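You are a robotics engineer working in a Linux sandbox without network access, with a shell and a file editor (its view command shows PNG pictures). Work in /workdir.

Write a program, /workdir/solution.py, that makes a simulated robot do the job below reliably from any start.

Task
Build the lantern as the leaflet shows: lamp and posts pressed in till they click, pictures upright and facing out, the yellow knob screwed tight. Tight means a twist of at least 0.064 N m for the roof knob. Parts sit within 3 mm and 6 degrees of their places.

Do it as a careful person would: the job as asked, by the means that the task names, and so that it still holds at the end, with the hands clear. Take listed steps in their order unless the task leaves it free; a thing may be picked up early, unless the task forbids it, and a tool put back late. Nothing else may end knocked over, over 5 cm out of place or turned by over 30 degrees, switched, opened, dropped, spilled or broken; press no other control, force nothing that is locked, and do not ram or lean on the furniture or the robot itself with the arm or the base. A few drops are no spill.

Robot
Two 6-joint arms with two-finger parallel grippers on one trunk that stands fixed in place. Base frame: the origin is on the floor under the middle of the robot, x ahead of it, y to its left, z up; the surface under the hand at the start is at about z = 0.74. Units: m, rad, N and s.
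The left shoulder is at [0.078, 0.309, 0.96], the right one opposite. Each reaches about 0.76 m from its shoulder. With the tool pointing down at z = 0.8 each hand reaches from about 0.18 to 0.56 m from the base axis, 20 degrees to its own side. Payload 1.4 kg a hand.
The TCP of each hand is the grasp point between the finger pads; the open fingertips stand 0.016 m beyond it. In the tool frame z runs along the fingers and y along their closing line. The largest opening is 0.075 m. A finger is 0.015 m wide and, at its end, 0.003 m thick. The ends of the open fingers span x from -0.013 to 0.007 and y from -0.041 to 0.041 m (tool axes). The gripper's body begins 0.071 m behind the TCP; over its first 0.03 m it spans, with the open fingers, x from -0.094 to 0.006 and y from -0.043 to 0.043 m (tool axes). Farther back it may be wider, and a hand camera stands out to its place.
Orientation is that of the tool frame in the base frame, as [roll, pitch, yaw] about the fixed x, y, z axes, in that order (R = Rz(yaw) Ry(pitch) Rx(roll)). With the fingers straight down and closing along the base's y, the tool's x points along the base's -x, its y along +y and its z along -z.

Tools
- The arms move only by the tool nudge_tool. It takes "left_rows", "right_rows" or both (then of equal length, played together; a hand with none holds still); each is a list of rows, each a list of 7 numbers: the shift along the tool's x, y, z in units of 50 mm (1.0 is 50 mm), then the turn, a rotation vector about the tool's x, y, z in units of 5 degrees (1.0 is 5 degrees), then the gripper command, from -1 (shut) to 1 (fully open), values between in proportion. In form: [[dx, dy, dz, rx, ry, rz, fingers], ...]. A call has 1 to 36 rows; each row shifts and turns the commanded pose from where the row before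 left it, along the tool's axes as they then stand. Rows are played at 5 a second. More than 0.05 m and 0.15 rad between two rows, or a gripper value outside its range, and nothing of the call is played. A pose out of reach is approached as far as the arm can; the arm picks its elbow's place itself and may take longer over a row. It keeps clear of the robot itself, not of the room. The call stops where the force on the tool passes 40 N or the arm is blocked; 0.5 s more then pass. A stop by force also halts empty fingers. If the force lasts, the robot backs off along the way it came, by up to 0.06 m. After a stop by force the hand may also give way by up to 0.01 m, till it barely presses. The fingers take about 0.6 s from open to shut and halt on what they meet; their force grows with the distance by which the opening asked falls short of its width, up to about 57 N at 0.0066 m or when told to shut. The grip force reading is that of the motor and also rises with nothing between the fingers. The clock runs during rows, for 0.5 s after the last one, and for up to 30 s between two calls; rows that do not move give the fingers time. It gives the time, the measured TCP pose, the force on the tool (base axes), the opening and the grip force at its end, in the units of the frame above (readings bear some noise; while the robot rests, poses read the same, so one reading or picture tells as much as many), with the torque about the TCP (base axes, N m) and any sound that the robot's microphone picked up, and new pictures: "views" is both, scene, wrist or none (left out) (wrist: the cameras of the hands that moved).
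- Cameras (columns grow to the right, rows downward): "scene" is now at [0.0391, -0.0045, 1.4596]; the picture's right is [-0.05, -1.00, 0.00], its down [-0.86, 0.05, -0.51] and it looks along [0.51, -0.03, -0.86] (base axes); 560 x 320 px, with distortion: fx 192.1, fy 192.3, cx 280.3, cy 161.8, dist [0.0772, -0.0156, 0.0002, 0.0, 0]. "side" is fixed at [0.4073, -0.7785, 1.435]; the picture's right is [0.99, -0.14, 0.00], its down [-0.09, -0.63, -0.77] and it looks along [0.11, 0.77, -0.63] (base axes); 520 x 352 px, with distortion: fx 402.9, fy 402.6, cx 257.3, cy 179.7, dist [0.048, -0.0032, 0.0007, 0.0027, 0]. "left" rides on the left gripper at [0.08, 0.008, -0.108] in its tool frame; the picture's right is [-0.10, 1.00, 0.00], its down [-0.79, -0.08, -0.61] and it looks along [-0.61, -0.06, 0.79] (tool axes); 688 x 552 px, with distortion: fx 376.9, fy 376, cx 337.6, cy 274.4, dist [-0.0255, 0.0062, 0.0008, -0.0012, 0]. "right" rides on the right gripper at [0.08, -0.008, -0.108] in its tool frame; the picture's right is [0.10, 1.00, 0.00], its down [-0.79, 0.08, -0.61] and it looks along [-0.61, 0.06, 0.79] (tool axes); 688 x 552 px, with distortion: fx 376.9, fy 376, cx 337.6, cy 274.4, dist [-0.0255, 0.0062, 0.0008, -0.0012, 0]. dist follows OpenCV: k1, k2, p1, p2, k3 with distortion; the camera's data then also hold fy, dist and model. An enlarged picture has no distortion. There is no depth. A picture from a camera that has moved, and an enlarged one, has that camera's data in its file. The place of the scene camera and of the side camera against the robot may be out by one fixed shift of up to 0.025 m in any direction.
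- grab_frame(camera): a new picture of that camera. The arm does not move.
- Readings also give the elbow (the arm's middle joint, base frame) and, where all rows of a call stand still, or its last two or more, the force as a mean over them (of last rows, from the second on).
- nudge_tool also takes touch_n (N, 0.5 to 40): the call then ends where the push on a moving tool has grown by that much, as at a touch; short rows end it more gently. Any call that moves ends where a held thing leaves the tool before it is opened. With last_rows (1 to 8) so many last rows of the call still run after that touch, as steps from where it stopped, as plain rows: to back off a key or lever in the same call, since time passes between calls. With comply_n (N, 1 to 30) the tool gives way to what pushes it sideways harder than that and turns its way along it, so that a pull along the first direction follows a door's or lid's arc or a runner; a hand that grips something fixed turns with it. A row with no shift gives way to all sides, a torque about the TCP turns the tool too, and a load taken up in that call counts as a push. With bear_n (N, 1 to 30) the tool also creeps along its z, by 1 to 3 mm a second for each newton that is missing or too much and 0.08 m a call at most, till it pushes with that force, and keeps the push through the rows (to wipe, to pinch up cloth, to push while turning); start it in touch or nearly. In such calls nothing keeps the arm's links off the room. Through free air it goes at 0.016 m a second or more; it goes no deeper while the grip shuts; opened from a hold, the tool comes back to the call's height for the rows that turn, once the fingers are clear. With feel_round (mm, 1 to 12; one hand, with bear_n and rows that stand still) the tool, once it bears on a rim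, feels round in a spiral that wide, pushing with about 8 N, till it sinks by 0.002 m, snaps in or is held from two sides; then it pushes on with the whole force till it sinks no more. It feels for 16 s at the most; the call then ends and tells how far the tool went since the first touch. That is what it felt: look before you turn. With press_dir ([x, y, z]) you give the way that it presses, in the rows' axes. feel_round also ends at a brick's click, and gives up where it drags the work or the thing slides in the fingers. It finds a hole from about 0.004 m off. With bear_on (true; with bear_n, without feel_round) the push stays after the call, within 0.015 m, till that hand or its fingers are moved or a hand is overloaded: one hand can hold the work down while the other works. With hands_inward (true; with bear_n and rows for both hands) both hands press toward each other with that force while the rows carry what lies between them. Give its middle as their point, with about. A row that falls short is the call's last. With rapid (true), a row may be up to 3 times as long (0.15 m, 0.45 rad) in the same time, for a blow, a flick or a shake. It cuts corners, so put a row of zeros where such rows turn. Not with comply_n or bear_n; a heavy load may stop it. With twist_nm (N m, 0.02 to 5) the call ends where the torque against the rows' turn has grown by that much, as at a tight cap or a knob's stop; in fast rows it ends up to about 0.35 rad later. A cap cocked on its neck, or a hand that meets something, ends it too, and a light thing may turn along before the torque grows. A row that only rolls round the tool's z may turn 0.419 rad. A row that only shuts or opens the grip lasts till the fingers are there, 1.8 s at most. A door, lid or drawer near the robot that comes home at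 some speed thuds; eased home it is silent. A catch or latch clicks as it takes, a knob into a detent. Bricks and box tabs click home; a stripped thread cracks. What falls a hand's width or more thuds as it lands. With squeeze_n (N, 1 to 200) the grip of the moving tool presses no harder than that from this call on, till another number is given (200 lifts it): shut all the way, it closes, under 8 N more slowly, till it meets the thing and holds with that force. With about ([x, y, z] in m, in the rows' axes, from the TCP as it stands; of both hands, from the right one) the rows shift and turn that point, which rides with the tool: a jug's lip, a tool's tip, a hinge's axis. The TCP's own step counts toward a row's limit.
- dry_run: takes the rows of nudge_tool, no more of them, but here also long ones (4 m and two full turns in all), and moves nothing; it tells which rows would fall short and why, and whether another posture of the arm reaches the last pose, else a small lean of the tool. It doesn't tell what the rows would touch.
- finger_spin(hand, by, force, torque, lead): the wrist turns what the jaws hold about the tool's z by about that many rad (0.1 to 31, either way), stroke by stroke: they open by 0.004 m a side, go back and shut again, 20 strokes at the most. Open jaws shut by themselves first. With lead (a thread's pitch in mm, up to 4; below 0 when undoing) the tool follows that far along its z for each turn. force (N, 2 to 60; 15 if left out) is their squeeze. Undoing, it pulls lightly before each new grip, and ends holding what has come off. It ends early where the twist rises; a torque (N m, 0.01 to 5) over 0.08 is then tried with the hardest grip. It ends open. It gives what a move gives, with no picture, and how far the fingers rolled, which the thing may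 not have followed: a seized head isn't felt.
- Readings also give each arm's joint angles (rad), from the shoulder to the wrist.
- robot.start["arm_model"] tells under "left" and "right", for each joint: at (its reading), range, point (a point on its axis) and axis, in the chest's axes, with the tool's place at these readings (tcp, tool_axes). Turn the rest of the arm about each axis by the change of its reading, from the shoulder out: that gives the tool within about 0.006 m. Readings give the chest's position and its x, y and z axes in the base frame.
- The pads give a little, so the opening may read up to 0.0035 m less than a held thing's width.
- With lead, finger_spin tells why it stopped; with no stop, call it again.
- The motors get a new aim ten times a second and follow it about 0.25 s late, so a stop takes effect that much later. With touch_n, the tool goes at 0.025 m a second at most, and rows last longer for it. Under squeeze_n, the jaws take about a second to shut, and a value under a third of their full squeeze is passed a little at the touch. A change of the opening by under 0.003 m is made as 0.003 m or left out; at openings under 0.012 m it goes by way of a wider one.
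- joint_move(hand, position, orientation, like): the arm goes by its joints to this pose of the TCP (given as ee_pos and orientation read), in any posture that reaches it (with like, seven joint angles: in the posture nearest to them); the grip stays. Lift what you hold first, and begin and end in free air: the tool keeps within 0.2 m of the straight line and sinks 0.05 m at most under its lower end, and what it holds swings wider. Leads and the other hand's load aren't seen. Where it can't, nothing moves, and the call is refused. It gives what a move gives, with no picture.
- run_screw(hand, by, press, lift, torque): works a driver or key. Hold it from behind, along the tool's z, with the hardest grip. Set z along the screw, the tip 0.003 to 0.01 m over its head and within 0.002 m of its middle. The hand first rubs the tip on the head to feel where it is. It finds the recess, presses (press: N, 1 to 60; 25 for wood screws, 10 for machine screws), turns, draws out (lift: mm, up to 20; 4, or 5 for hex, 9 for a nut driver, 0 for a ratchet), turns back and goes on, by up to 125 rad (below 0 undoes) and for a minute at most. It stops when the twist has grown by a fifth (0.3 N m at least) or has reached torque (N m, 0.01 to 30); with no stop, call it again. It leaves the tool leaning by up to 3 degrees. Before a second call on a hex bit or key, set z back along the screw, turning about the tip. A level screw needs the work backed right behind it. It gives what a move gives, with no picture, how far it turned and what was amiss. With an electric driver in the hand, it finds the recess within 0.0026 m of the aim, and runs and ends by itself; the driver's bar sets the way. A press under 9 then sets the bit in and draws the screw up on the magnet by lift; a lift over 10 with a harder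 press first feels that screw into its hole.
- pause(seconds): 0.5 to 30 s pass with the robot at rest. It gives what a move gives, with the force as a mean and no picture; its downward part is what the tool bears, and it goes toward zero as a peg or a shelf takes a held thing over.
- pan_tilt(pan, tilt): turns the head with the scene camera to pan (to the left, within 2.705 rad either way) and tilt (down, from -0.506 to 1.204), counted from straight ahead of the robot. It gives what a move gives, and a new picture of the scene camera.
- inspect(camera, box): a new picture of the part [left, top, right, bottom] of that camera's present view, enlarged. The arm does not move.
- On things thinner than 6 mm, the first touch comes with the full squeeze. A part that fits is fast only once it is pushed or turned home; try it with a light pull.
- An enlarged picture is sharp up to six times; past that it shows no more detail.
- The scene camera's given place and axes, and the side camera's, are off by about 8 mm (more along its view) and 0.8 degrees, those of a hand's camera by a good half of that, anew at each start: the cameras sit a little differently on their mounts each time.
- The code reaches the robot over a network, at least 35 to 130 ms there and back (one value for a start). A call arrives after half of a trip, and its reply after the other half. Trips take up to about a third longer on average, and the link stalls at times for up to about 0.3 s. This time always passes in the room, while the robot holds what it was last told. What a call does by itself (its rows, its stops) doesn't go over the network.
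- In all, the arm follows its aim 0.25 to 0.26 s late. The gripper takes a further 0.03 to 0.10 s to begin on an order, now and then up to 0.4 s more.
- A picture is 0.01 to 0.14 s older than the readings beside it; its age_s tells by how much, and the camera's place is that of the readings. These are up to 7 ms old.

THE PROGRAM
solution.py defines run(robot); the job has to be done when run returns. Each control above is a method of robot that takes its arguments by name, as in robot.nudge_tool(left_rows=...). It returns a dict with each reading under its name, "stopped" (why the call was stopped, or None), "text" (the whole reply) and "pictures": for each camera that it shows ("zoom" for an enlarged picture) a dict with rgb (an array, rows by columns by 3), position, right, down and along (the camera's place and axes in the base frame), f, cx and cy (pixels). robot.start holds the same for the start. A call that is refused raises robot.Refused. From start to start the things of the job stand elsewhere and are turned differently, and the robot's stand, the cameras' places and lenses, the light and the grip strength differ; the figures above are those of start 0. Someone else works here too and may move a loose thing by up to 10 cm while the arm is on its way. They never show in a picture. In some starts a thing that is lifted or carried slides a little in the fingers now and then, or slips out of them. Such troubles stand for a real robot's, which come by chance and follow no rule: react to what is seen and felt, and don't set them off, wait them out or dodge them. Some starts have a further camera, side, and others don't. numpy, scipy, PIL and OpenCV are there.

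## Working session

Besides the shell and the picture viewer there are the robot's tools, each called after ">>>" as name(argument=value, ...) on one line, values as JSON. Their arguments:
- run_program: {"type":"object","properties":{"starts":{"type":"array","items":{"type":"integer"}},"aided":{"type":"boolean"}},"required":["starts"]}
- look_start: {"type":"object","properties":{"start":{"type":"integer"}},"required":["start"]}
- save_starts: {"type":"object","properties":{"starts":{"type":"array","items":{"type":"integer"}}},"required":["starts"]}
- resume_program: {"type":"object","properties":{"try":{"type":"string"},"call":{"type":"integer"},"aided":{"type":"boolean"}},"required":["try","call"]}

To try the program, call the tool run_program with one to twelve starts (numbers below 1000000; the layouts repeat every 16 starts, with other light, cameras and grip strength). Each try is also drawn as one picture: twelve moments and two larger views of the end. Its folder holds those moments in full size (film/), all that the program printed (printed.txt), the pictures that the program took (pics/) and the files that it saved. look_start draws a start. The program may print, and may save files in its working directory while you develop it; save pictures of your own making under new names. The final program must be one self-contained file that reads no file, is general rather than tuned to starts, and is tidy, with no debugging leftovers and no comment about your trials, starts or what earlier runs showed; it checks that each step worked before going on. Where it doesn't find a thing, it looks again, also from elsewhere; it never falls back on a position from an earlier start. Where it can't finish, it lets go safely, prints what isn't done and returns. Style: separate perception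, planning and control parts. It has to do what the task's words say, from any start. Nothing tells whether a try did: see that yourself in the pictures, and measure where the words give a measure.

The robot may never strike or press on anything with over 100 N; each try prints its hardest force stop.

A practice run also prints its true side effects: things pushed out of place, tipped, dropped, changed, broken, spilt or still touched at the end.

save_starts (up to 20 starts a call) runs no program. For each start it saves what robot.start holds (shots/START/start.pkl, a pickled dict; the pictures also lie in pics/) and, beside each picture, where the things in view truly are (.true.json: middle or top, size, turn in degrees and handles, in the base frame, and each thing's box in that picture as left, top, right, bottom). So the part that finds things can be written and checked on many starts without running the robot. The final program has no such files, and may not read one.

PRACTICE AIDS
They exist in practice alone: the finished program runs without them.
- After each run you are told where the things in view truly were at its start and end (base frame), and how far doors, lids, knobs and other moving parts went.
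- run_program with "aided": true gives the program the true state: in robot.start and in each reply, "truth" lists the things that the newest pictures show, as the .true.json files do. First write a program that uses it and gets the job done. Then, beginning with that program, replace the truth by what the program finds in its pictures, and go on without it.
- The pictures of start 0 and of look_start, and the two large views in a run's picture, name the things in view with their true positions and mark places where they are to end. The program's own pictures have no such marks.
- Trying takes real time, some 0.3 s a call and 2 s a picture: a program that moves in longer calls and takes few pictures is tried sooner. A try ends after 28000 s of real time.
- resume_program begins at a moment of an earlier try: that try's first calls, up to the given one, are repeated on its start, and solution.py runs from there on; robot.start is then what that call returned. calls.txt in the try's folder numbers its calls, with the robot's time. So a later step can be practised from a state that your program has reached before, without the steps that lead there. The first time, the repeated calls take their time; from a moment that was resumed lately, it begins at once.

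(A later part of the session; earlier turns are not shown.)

View /workdir/pics/m.png

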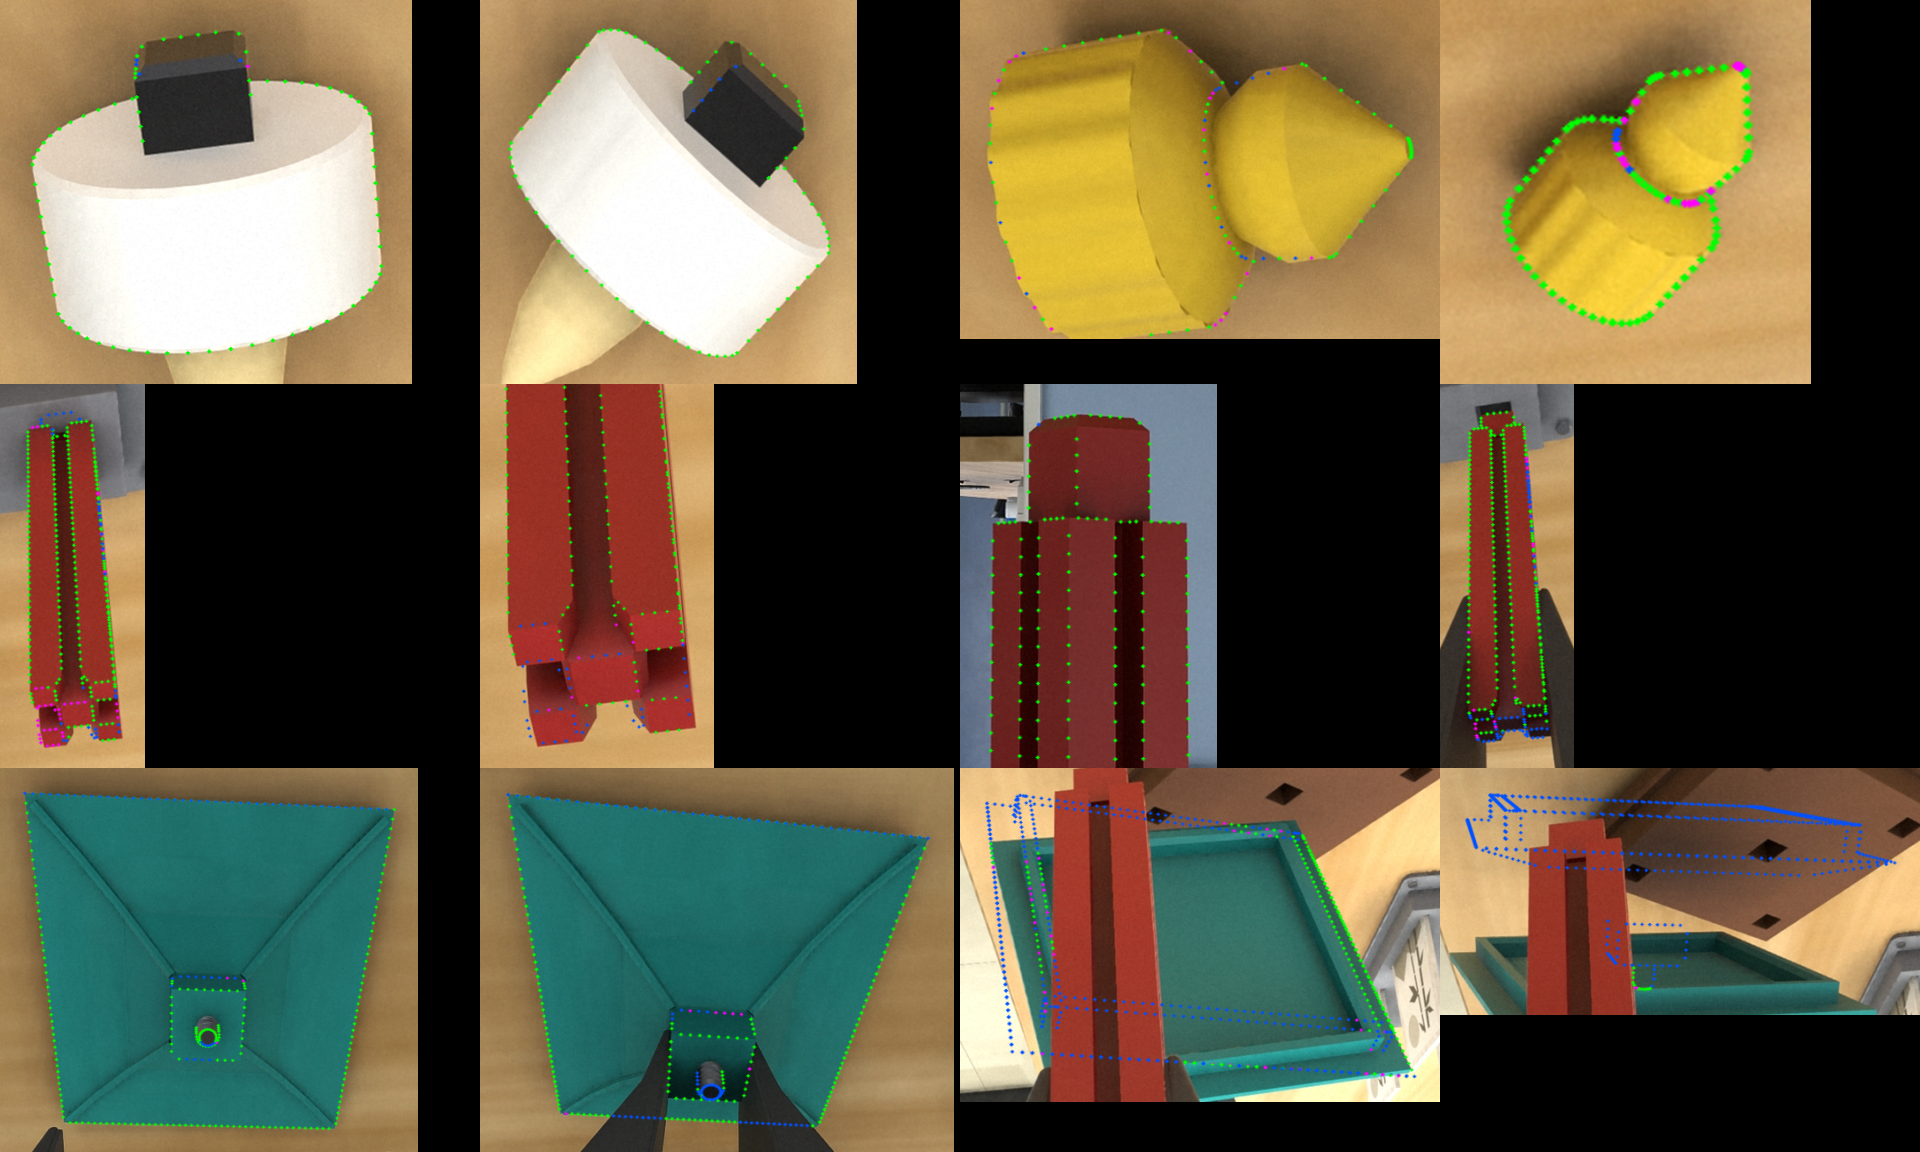

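```bash
cd /workdir && ls -la . src exp runs && cat src/a_geom.py src/a_kin.py src/b_shapes.py
```

```text
.:
total 56
drwxr-xr-x  8 agent agent  4096 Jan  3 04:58 .
drwxr-xr-x 22 root  root   4096 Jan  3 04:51 ..
drwxr-xr-x  2 agent agent  4096 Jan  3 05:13 exp
-rw-r--r--  1 agent agent   619 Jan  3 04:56 mont.py
drwxr-xr-x  2 agent agent  4096 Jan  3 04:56 pics
drwxr-xr-x 13 agent agent  4096 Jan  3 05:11 runs
drwxr-xr-x 18 agent agent  4096 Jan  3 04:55 shots
-rw-r--r--  1 agent agent 20359 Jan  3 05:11 solution.py
drwxr-xr-x  2 agent agent  4096 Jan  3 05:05 src
drwxr-xr-x  3 agent agent  4096 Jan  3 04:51 start0

exp:
total 72
drwxr-xr-x 2 agent agent 4096 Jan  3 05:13 .
drwxr-xr-x 8 agent agent 4096 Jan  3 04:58 ..
-rw-r--r-- 1 agent agent 1987 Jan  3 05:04 arm.py
-rw-r--r-- 1 agent agent 1065 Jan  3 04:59 colors.py
-rw-r--r-- 1 agent agent 2785 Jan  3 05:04 dbg.py
-rw-r--r-- 1 agent agent 1352 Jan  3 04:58 e1.py
-rw-r--r-- 1 agent agent 2032 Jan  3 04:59 e2.py
-rw-r--r-- 1 agent agent 1387 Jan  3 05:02 e3.py
-rw-r--r-- 1 agent agent  920 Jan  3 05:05 e4.py
-rw-r--r-- 1 agent agent 3450 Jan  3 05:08 e5.py
-rw-r--r-- 1 agent agent 1987 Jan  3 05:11 e6.py
-rw-r--r-- 1 agent agent 1007 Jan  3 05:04 fb.py
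-rw-r--r-- 1 agent agent 3513 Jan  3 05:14 fd.py
-rw-r--r-- 1 agent agent  617 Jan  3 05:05 k.py
-rw-r--r-- 1 agent agent  633 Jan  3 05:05 kin0.py
-rw-r--r-- 1 agent agent  164 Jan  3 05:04 lib.py
-rw-r--r-- 1 agent agent 1648 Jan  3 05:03 meas.py
-rw-r--r-- 1 agent agent  736 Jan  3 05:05 p4.py

runs:
total 52
drwxr-xr-x 13 agent agent 4096 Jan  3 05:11 .
drwxr-xr-x  8 agent agent 4096 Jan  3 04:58 ..
drwxr-xr-x  4 agent agent 4096 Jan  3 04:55 002_start3
drwxr-xr-x  4 agent agent 4096 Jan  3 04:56 003_start0
drwxr-xr-x  4 agent agent 4096 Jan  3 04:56 004_start0
drwxr-xr-x  4 agent agent 4096 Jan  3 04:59 005_start0
drwxr-xr-x  4 agent agent 4096 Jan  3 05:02 006_start18
drwxr-xr-x  4 agent agent 4096 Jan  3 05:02 006_start2
drwxr-xr-x  4 agent agent 4096 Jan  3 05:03 007_start0
drwxr-xr-x  4 agent agent 4096 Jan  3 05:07 008_start0
drwxr-xr-x  4 agent agent 4096 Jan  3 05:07 008_start5
drwxr-xr-x  4 agent agent 4096 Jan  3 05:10 009_start0
drwxr-xr-x  4 agent agent 4096 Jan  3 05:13 010_start0

src:
total 36
drwxr-xr-x 2 agent agent 4096 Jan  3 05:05 .
drwxr-xr-x 8 agent agent 4096 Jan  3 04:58 ..
-rw-r--r-- 1 agent agent 1360 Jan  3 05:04 a_geom.py
-rw-r--r-- 1 agent agent 3609 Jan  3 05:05 a_kin.py
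-rw-r--r-- 1 agent agent 4632 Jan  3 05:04 b_shapes.py
-rw-r--r-- 1 agent agent 9848 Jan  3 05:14 d_vision.py
import numpy as np
import cv2
from scipy.spatial import ConvexHull
from scipy.spatial.transform import Rotation

EX, EY, EZ = np.eye(3)
DEG = np.pi / 180
MM = 1e-3


# ---------------------------------------------------------------- geometry

def unit(v):
    v = np.asarray(v, float)
    return v / np.maximum(np.linalg.norm(v, axis=-1, keepdims=True), 1e-12)


def norm(v):
    return float(np.linalg.norm(v))


def wrap(angle, period=2 * np.pi):
    return (angle + period / 2) % period - period / 2


def rot(vector):
    return cv2.Rodrigues(np.asarray(vector, float))[0]


def rotvec(R):
    return Rotation.from_matrix(R[:3, :3]).as_rotvec()


def pose(p=(0, 0, 0), R=None):
    T = np.eye(4)
    T[:3, 3] = p
    if R is not None:
        T[:3, :3] = R[:3, :3]
    return T


def turn(vector):
    return pose(R=rot(vector))


def inv(T):
    return pose(-T[:3, :3].T @ T[:3, 3], T[:3, :3].T)


def apply(T, points):
    return np.asarray(points, float) @ T[:3, :3].T + T[:3, 3]


def twist(T):
    """Shift and rotation vector of a pose, as six numbers."""
    return np.r_[T[:3, 3], rotvec(T)]


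def untwist(x):
    return pose(x[:3], rot(x[3:]))


def blend(A, B, s):
    return A @ untwist(s * twist(inv(A) @ B))


def yaw_of(T):
    return float(np.arctan2(T[1, 0], T[0, 0]))


def tilt_of(T):
    return float(np.arccos(np.clip(T[2, 2], -1, 1)))


def cross(a, b):
    return np.array([a[1] * b[2] - a[2] * b[1], a[2] * b[0] - a[0] * b[2], a[0] * b[1] - a[1] * b[0]])


def angle_about(axis, a, b):
    """The turn about the axis that takes direction a to direction b."""
    return float(np.arctan2(axis @ cross(a, b), a @ b - (a @ axis) * (b @ axis)))


class Chain:
    """Kinematics of one arm: a turning foot, three parallel hinges and a two-joint wrist."""

    def __init__(self, model, chest):
        live = [k for k, (low, high) in enumerate(model['range']) if high > low]
        self.at, self.range = np.array(model['at'])[live], np.array(model['range'])[live]
        self.point = apply(chest, np.array(model['point'])[live])
        self.axis = unit(np.array(model['axis'])[live]) @ chest[:3, :3].T
        self.tool = chest @ pose(model['tcp'], Rotation.from_matrix(np.array(model['tool_axes']).T).as_matrix())
        self.wrist = self.point[5] + self.axis[5] * ((self.point[4] - self.point[5]) @ self.axis[5])
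        self.wrist_in_tool = apply(inv(self.tool), self.wrist)
        self.roll_in_tool = self.tool[:3, :3].T @ self.axis[5]
        self.upper, self.fore = self.point[2] - self.point[1], self.point[3] - self.point[2]
        self.foot = self.point[0]

    def links(self, q):
        """Tool pose, joint points and joint axes at these angles."""
        R, p, points, axes = np.eye(3), np.zeros(3), [], []
        for point, axis, angle in zip(self.point, self.axis, q - self.at):
            points.append(R @ point + p)
            axes.append(R @ axis)
            R = R @ rot(axis * angle)
            p = points[-1] - R @ point
        return pose(p, R) @ self.tool, np.array(points), np.array(axes)

    def forward(self, q):
        return self.links(q)[0]

    def jacobian(self, q, point=None):
        T, points, axes = self.links(q)
        lever = (T[:3, 3] if point is None else point) - points
        return np.vstack([cross(axes.T, lever.T), axes.T])

    def inverse(self, T):
        """Joint angles with the elbow up, or None beyond the arm's length."""
        wrist, roll = apply(T, self.wrist_in_tool), T[:3, :3] @ self.roll_in_tool
        swing = angle_about(self.axis[0], self.wrist - self.foot, wrist - self.foot)
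        R = rot(self.axis[0] * swing)
        hinge = R @ self.axis[1]
        bend = unit(cross(hinge, roll)) * np.sign(cross(self.axis[1], self.axis[5]) @ self.axis[4])
        pitch = angle_about(hinge, R @ self.axis[4], bend)
        hand = rot(hinge * pitch) @ R
        span = wrist - hand @ (self.wrist - self.point[3]) - self.foot - R @ (self.point[1] - self.foot)
        a, b, c = norm(self.upper), norm(self.fore), norm(span)
        if not abs(a - b) < c < a + b:
            return None
        upper = rot(-hinge * np.arccos((a * a + c * c - b * b) / (2 * a * c))) @ span * a / c
        lift = angle_about(hinge, R @ self.upper, upper)
        fore = angle_about(hinge, R @ self.fore, span - upper)
        side = angle_about(bend, hand @ self.axis[5], roll)
        spin = angle_about(roll, rot(bend * side) @ hand @ self.tool[:3, 0], T[:3, 0])
        middle = self.range.mean(1)
        return middle + wrap(self.at + [swing, lift, fore - lift, pitch - fore, side, spin] - middle)

    def room(self, T):
        """Least angle by which a joint is short of its end, or the elbow of being stretched."""
        q = self.inverse(T)
        if q is None:
            return -1.0
        crook = q[2] - self.at[2] + angle_about(self.axis[1], self.upper, self.fore)
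        return float(min((q - self.range[:, 0]).min(), (self.range[:, 1] - q).min(), 0.6 * (crook - 0.3)))


# ---------------------------------------------------------------- shapes

def block(x, y, z):
    """Corners of a box in mm; a single number is a width about zero."""
    spans = [(-v / 2, v / 2) if np.isscalar(v) else v for v in (x, y, z)]
    return [(a, b, c) for a in spans[0] for b in spans[1] for c in spans[2]]


def lathe(profile, sides=48):
    """Points of a turned body in mm, from (radius, height) pairs."""
    angles = np.arange(sides) * 2 * np.pi / sides
    return [(r * np.cos(a), r * np.sin(a), z) for r, z in profile for a in angles]


class Solid:
    """A convex body of one paint, with its faces and edges."""

    def __init__(self, corners_mm, paint=None):
        self.corners = np.array(corners_mm, float) * MM
        self.paint = paint
        hull = ConvexHull(self.corners)
        self.planes = np.unique(hull.equations.round(7), axis=0)
        self.middle = self.corners.mean(0)
        self.radius = np.linalg.norm(self.corners - self.middle, axis=1).max()
        self.edges = []
        normals = hull.equations[:, :3]
        for i, others in enumerate(hull.neighbors):
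            for k, j in enumerate(others):
                if i < j and normals[i] @ normals[j] < 1 - 1e-7:
                    a, b = self.corners[np.delete(hull.simplices[i], k)]
                    self.edges.append((a, b, normals[i], normals[j]))

    def distance(self, points):
        """Signed distance to the nearest face's plane: below zero inside."""
        return (points @ self.planes[:, :3].T + self.planes[:, 3]).max(-1)

    def hides(self, eye, points, grow):
        """Which of the points lie behind this body as seen from the eye."""
        a = self.planes[:, :3] @ eye + self.planes[:, 3] - grow
        b = points @ self.planes[:, :3].T + self.planes[:, 3] - grow
        t = a / np.where(abs(a - b) < 1e-12, 1e-12, a - b)
        enter = np.where(a > 0, np.where(b > 0, 2.0, t), 0.0).max(1)
        leave = np.where((a <= 0) & (b > 0), t, 1.0).min(1)
        return enter < leave


class Shape:
    """Convex bodies and square holes, with sample points along their edges."""

    def __init__(self, solids, holes=(), spacing=2 * MM):
        self.solids = solids
        self.corners = np.vstack([s.corners for s in solids])
        self.middle = (self.corners.min(0) + self.corners.max(0)) / 2
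        self.radius = np.linalg.norm(self.corners - self.middle, axis=1).max()
        edges = [e + (s.paint,) for s in solids if s.paint for e in s.edges]
        for x, y, z, width in holes:
            for n in (EX, EY, -EX, -EY):
                middle = (np.array([x, y, z]) - n * width / 2) * MM
                half = np.cross(EZ, n) * width / 2 * MM
                edges.append((middle - half, middle + half, EZ, n, 'hole'))
        samples, paints = [], []
        for a, b, n1, n2, paint in edges:
            length = norm(b - a)
            count = max(int(length / spacing), min(4, int(length / (1.3 * MM))), 1)
            if length < 2.6 * MM:
                count = 1
            for s in (np.arange(count) + 1) / (count + 1):
                samples.append((a + s * (b - a), unit(b - a), n1, n2))
                paints.append(paint)
        samples = np.array(samples).reshape(-1, 4, 3)
        self.points, self.tangents, self.first, self.second = samples.transpose(1, 0, 2)
        self.paints = np.array(paints)
        self.sharp = (self.first * self.second).sum(1) < np.cos(55 * DEG)

    def hides(self, T, points, grow):
        """Which points (camera frame) this shape covers when it stands at T."""
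        back = inv(T)
        eye, local = back[:3, 3], apply(back, points)
        hidden = np.zeros(len(points), bool)
        rays = unit(local - eye)
        for solid in self.solids:
            miss = np.linalg.norm(np.cross(rays, solid.middle - eye), axis=1)
            near = ~hidden & (miss < solid.radius + 2 * abs(grow))
            if near.any():
                hidden[near] = solid.hides(eye, local[near], grow)
        return hidden

    def visible_edges(self, T):
        """Indices of the samples in sight at T, and which lie on the outline."""
        sight = unit(inv(T)[:3, 3] - self.points)
        a, b = (self.first * sight).sum(1), (self.second * sight).sum(1)
        hole = self.paints == 'hole'
        outline = np.where(hole, a > 0, a * b < 0)
        crease = self.sharp & (np.minimum(a, b) > 0.03)
        index = np.flatnonzero(outline | crease)
        lifted = self.points[index] + 0.05 * MM * unit(self.first + self.second)[index]
        index = index[~self.hides(T, apply(T, lifted), -0.02 * MM)]
        return index, outline[index]
```

```bash
cd /workdir && cat src/d_vision.py exp/lib.py exp/kin0.py exp/dbg.py
```

```text
# ---------------------------------------------------------------- perception: pictures

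def ramp(v, zero, one):
    return np.clip((v - zero) / (one - zero), 0, 1)


def likeness(rgb, paint):
    """How much each colour looks like the paint, from 0 to 1."""
    r, g, b = (rgb[..., k] + 1.5 for k in range(3))
    if paint == 'red':
        return ramp(g / r - 0.6 * np.clip((b - g) / r + 0.1, 0, 0.4), 0.48, 0.36) * ramp(r, 10, 22) * ramp(b / r, 1.1, 0.9)
    if paint in ('brown', 'hole'):
        return (ramp(g / r, 0.74, 0.66) * ramp(g / r, 0.38, 0.48)
                * ramp(b / g, 0.35, 0.5) * ramp(b / g, 1.05, 0.92))
    if paint == 'yellow':
        return ramp(b / g, 0.52, 0.38) * ramp(g / r, 0.55, 0.66) * ramp(g / r, 1.1, 0.98)
    if paint == 'teal':
        return ramp(r / g, 0.8, 0.55) * ramp(b / g, 0.55, 0.7) * ramp(b / g, 1.3, 1.15)
    if paint == 'pale':
        return ramp(b / r, 0.64, 0.76) * ramp(r, 70, 100)
    if paint == 'grey':
        return ramp(b / r, 0.72, 0.88) * ramp(b / r, 1.45, 1.3) * ramp(r, 30, 50)
    if paint == 'dark':
        return ramp(r, 115, 85) * ramp(b / r, 0.48, 0.6) * ramp(g / r, 0.66, 0.74) * ramp(g / r, 1.7, 1.4)
    return ramp(np.maximum(r, g), 150, 50)


class View:
    """A picture without distortion, and its camera's pose as read."""

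    def __init__(self, camera, picture):
        self.camera = camera
        rgb = np.asarray(picture['rgb'], np.uint8)
        self.f, self.centre = picture['f'], np.array([picture['cx'], picture['cy']]) - 0.5
        self.size = np.array(rgb.shape[1::-1])
        if 'dist' in picture:
            lens, ideal = ([[self.f, 0, self.centre[0]], [0, fy, self.centre[1]], [0, 0, 1]]
                           for fy in (picture['fy'], self.f))
            maps = cv2.initUndistortRectifyMap(np.array(lens), np.array(picture['dist'], float), None,
                                               np.array(ideal), rgb.shape[1::-1], cv2.CV_32FC1)
            rgb = cv2.remap(rgb, *maps, cv2.INTER_CUBIC, borderMode=cv2.BORDER_REPLICATE)
        self.rgb = rgb
        axes = np.array([picture['right'], picture['down'], picture['along']]).T
        self.pose = pose(picture['position'], Rotation.from_matrix(axes).as_matrix())
        self.blurs = {}

    def blurred(self, sigma):
        key = round(np.log2(sigma) * 2) / 2
        if key not in self.blurs:
            self.blurs[key] = cv2.GaussianBlur(self.rgb.astype(np.float32), (0, 0), 2 ** key)
        return self.blurs[key]

    def project(self, points):
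        points = np.asarray(points)
        return self.f * points[..., :2] / np.maximum(points[..., 2:], 1e-3) + self.centre

    def rays(self, pixels):
        flat = (np.asarray(pixels, float) - self.centre) / self.f
        return np.concatenate([flat, np.ones_like(flat[..., :1])], -1)

    def holds(self, pixels, margin=3):
        return ((pixels > margin) & (pixels < self.size - 1 - margin)).all(-1)

    def colours(self, pixels, sigma=0.7):
        at = np.asarray(pixels, np.float32).reshape(len(pixels), -1, 2)
        values = cv2.remap(self.blurred(sigma), at[..., 0], at[..., 1], cv2.INTER_LINEAR,
                           borderMode=cv2.BORDER_REPLICATE)
        return values.reshape(np.shape(pixels)[:-1] + (3,))


# ---------------------------------------------------------------- perception: fitting shapes to edges

class EdgeMatch:
    """A shape's visible edge samples, each paired with an edge in the picture."""

    def __init__(self, view, shape, T, reach, covers=(), creases=True):
        index, outline = shape.visible_edges(T)
        points = apply(T, shape.points[index])
        keep = view.holds(view.project(points)) & (points[:, 2] > 0.02) & (outline | creases)
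        for other, place, grow in covers:
            keep[keep] = ~other.hides(place, points[keep], grow)
        index, outline, points = index[keep], outline[keep], points[keep]
        self.view, self.local, self.outline = view, shape.points[index], outline
        self.paints = shape.paints[index]
        self.weight = np.zeros(len(index))
        self.normal = self.found = np.zeros((len(index), 2))
        if len(index):
            pixels = view.project(points)
            along = unit(view.project(points + 1e-4 * shape.tangents[index] @ T[:3, :3].T) - pixels)
            outward = (shape.first + shape.second)[index]
            outward = np.where((self.paints == 'hole')[:, None], shape.second[index], outward)
            outward = view.project(points + 1e-4 * outward @ T[:3, :3].T) - pixels
            normal = along[:, ::-1] * (1, -1)
            self.normal = normal * np.where((normal * outward).sum(1) < 0, -1, 1)[:, None]
            self.found = pixels + self.normal * (self.search(pixels, along, reach)[:, None] if reach else 0)

    def search(self, pixels, along, reach):
        """Offset of the likeliest colour step along each normal; sets the weights."""
        step = max(1.0, reach / 12)
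        half = int(np.ceil(reach / step)) + 3
        offsets = np.arange(-half, half + 1) * step
        line = pixels[:, None] + offsets[None, :, None] * self.normal[:, None]
        colour = sum(self.view.colours(line + s * step * along[:, None], 0.7 * step) for s in (-1.5, 0, 1.5)) / 3
        slope = np.linalg.norm(colour[:, 2:] - colour[:, :-2], axis=2)
        before, here, after = slope[:, 1:-3], slope[:, 2:-2], slope[:, 3:-1]
        inner, outer = colour[:, 1:-5], colour[:, 5:-1]
        score = np.zeros_like(here)
        for paint in set(self.paints):
            rows = self.paints == paint
            a, b = likeness(inner[rows], paint), likeness(outer[rows], paint)
            if paint == 'hole':
                score[rows] = (0.3 + 0.7 * a) * ramp(outer[rows][..., 0] / (inner[rows][..., 0] + 1), 0.85, 0.6)
            elif paint == 'black':
                darker = ramp(inner[rows][..., 0] / (outer[rows][..., 0] + 1), 0.92, 0.75)
                score[rows] = ramp(a, 0, 0.3) * darker * self.outline[rows, None]
            else:
                alike = 0.3 if reach < 5 or paint == 'pale' else 0.0
                score[rows] = np.where(self.outline[rows, None], a * (1 - (1 - alike) * b), 0.6 * a * b)
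        score *= ramp(here, 2.5, 12) * here / (here + 8) * ((here >= before) & (here > after))
        best = (score * np.exp(-0.7 * (offsets[3:-3] / reach) ** 2)).argmax(1)
        pick = np.arange(len(best)), best
        self.weight = np.where(score[pick] > 0.06, score[pick], 0) * np.where(self.paints == 'hole', 3, 1)
        bend = np.minimum(before[pick] - 2 * here[pick] + after[pick], -1e-6)
        return offsets[3:-3][best] + step * np.clip(0.5 * (before[pick] - after[pick]) / bend, -0.5, 0.5)

    def errors(self, T):
        """Distances in pixels from the found edges, and their slopes for a twist of the shape."""
        points = apply(T, self.local)
        error = ((self.view.project(points) - self.found) * self.normal).sum(1)
        depth = points[:, 2:]
        g = np.c_[self.normal, -(self.normal * points[:, :2] / depth).sum(1)] * self.view.f / depth @ T[:3, :3]
        return error, np.c_[g, np.cross(self.local, g)]


class Fit:
    """Pose of a shape in a camera's frame, refined from a guess with the given covariance."""

    def __init__(self, view, shape, guess, covariance, reach, covers=(), start=None):
        prior = np.linalg.inv(covariance)
        T = guess if start is None else start
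        reaches = [max(reach, 3.0)]
        while reaches[-1] > 3.0:
            reaches.append(max(3.0, reaches[-1] * 0.6))
        for radius in reaches + [2.0]:
            match = EdgeMatch(view, shape, T, radius, covers, creases=radius < 5)
            for scale in np.array([1.0, 0.7, 0.45, 0.3]) * radius:
                error, J = match.errors(T)
                weight = match.weight / (1 + (error / scale) ** 2) ** 2 / max(1.0, radius / 3) ** 2
                self.information = (J.T * weight) @ J
                pull = J.T @ (weight * error) + prior @ twist(inv(guess) @ T)
                T = T @ untwist(-np.linalg.solve(self.information + prior, pull))
        error, J = match.errors(T)
        self.pose, self.match = T, match
        self.agree = (match.weight > 0) & (abs(error) < 1.2)
        self.count = int(self.agree.sum())
        self.share = self.agree[match.outline].sum() / max(1, match.outline.sum())


def slide(view, shape, guesses, reach, covers=()):
    """The best of the guesses after sliding each across the picture by up to reach pixels."""
    size = shape.radius / guesses[0][2, 3] * view.f
    step = float(np.clip(min(reach / 14, size / 12), 1, 8))
    colour = cv2.resize(view.rgb.astype(np.float32), None, fx=1 / step, fy=1 / step, interpolation=cv2.INTER_AREA)
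    n = int(np.ceil(reach / step))
    maps = {}
    for paint in set(shape.paints):
        value = likeness(colour, paint)
        if paint == 'hole':
            value = 2.5 * np.clip(colour[..., 0], 20, 70) / 50
        maps[paint] = np.pad(cv2.GaussianBlur(value.astype(np.float32), (0, 0), 0.8), n + 3, 'edge')
    dy, dx = np.mgrid[-n:n + 1, -n:n + 1]
    best = (-1.0, guesses[0])
    for T in guesses:
        match = EdgeMatch(view, shape, T, 0, covers, creases=False)
        pixels = (match.found + 0.5) / step - 0.5
        score = np.zeros(dx.shape, np.float32)
        for sign in (1, -1):
            for (x, y), paint in zip((pixels - sign * 1.5 * match.normal + 3).round().astype(int), match.paints):
                score += sign * maps[paint][y:y + 2 * n + 1, x:x + 2 * n + 1]
        score *= np.exp(-0.25 * (dx * dx + dy * dy) / n ** 2) / (len(pixels) + 5)
        k = np.unravel_index(score.argmax(), score.shape)
        if score[k] > best[0]:
            depth = apply(T, shape.middle)[2]
            best = (float(score[k]), pose(np.array([dx[k], dy[k], 0]) * step * depth / view.f) @ T)
    return best
import glob as _g
for _f in sorted(_g.glob('/workdir/src/[a-h]_*.py'))+['/workdir/exp/kin0.py','/workdir/exp/dbg.py']:
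    exec(compile(open(_f).read(),_f,'exec'))
def read_pose(r,side):
    return pose(r[side+'_ee_pos'],Rotation.from_euler('xyz',r[side+'_orientation']).as_matrix())
def read_q(r,side):
    return np.array(r[side+'_joint angles'])[[0,1,3,4,5,6]]
DOWN=np.diag([-1.,1,-1])
def tool(p,yaw=0,tilt=0):
    return pose(p,rot(EZ*yaw*DEG)@rot(-EY*tilt*DEG)@DOWN)
def rows_between(A,B,g,step=0.045,ang=0.14,n=None):
    x=twist(inv(A)@B)
    n=n or max(1,int(np.ceil(max(norm(x[:3])/step,norm(x[3:])/ang))))
    out=[];P=A
    for i in range(1,n+1):
        Q=blend(A,B,i/n); d=twist(inv(P)@Q); P=Q
        out.append([float(v) for v in np.r_[d[:3]/0.05,d[3:]/(5*DEG),g]])
    return out
import pickle,json,glob,time
np.set_printoptions(precision=2,suppress=True,linewidth=200)
def draw(view,matches,scale=1,crop=False):
    im=cv2.resize(view.rgb,None,fx=scale,fy=scale,interpolation=cv2.INTER_CUBIC).copy(); allp=[]
    for m,T in matches:
        if not len(m.local): continue
        e,_=m.errors(T); px=view.project(apply(T,m.local)); allp.append(px)
        for p,w,ee in zip(px,m.weight,e):
            c=(0,255,0) if w>0 and abs(ee)<1.2 else (255,0,255) if w>0 else (0,80,255)
            cv2.circle(im,tuple(((p+.5)*scale*16-8).round().astype(int)),20,c,-1,cv2.LINE_AA,4)
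    if crop and allp:
        p=np.vstack(allp)*scale; a=np.maximum(p.min(0)-30,0).astype(int); b=(p.max(0)+30).astype(int); im=im[a[1]:b[1],a[0]:b[0]]
    return im
def sheet(ims,cols=3,w=600,h=None,out='/workdir/pics/m.png'):
    h=h or int(w*.8); rows=(len(ims)+cols-1)//cols; M=np.zeros((rows*h,cols*w,3),np.uint8)
    for k,i in enumerate(ims):
        s=min(w/i.shape[1],h/i.shape[0]); i=cv2.resize(i,(int(i.shape[1]*s),int(i.shape[0]*s)),interpolation=cv2.INTER_AREA if s<1 else cv2.INTER_CUBIC)
        M[k//cols*h:k//cols*h+i.shape[0],k%cols*w:k%cols*w+i.shape[1]]=i
    cv2.imwrite(out,M[:,:,::-1])
def load_view(f,cam='x'):
    p=json.load(open(f.replace('.png','.json'))); p['rgb']=cv2.imread(f)[:,:,::-1].copy(); return View(cam,p)
def cov(mm,deg):
    return np.diag(np.r_[np.ones(3)*np.array(mm)*MM,np.ones(3)*np.array(deg)*DEG]**2)
def fit_dims(make,d0,data,iters=5,reach=5,free=None,C=None):
    """data: list of [view,T,covers]; joint least squares over poses and dims"""
    d=dict(d0); keys=free or list(d)
    for it in range(iters):
        sh=make(**d); r=max(2,reach*.65**it); H=np.eye(len(keys))*0.5; g=np.zeros(len(keys))
        shs=[make(**{**d,k:d[k]+1e-3}) for k in keys]
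        from scipy.spatial import cKDTree
        dP=[]
        for s2 in shs:
            dist,j=cKDTree(s2.points).query(sh.points); dP.append(np.where(dist[:,None]<1e-5,(s2.points[j]-sh.points)/1e-3,0))
        tree=cKDTree(sh.points); keep=[]
        for item in data:
            v,T,cv=item
            m=EdgeMatch(v,sh,T,r,cv); e,J=m.errors(T); w=m.weight/(1+(e/(r*.4))**2)**2
            idx=tree.query(m.local)[1]
            Jd=np.array([(J[:,:3]*p[idx]).sum(1) for p in dP]).T
            A=(J.T*w)@J+np.linalg.inv(C if C is not None else cov(3,1)); B=(J.T*w)@Jd; a=J.T@(w*e)
            H+=(Jd.T*w)@Jd-B.T@np.linalg.solve(A,B); g+=Jd.T@(w*e)-B.T@np.linalg.solve(A,a); keep.append((A,B,a))
        dd=-np.linalg.solve(H,g)
        for item,(A,B,a) in zip(data,keep): item[1]=item[1]@untwist(-np.linalg.solve(A,a+B@dd))
        for k,x in zip(keys,dd): d[k]+=x
    sd=np.sqrt(np.diag(np.linalg.inv(H)))*.5
    print({k:'%.2f+-%.2f'%(d[k],s) for k,s in zip(keys,sd)})
    return d
```

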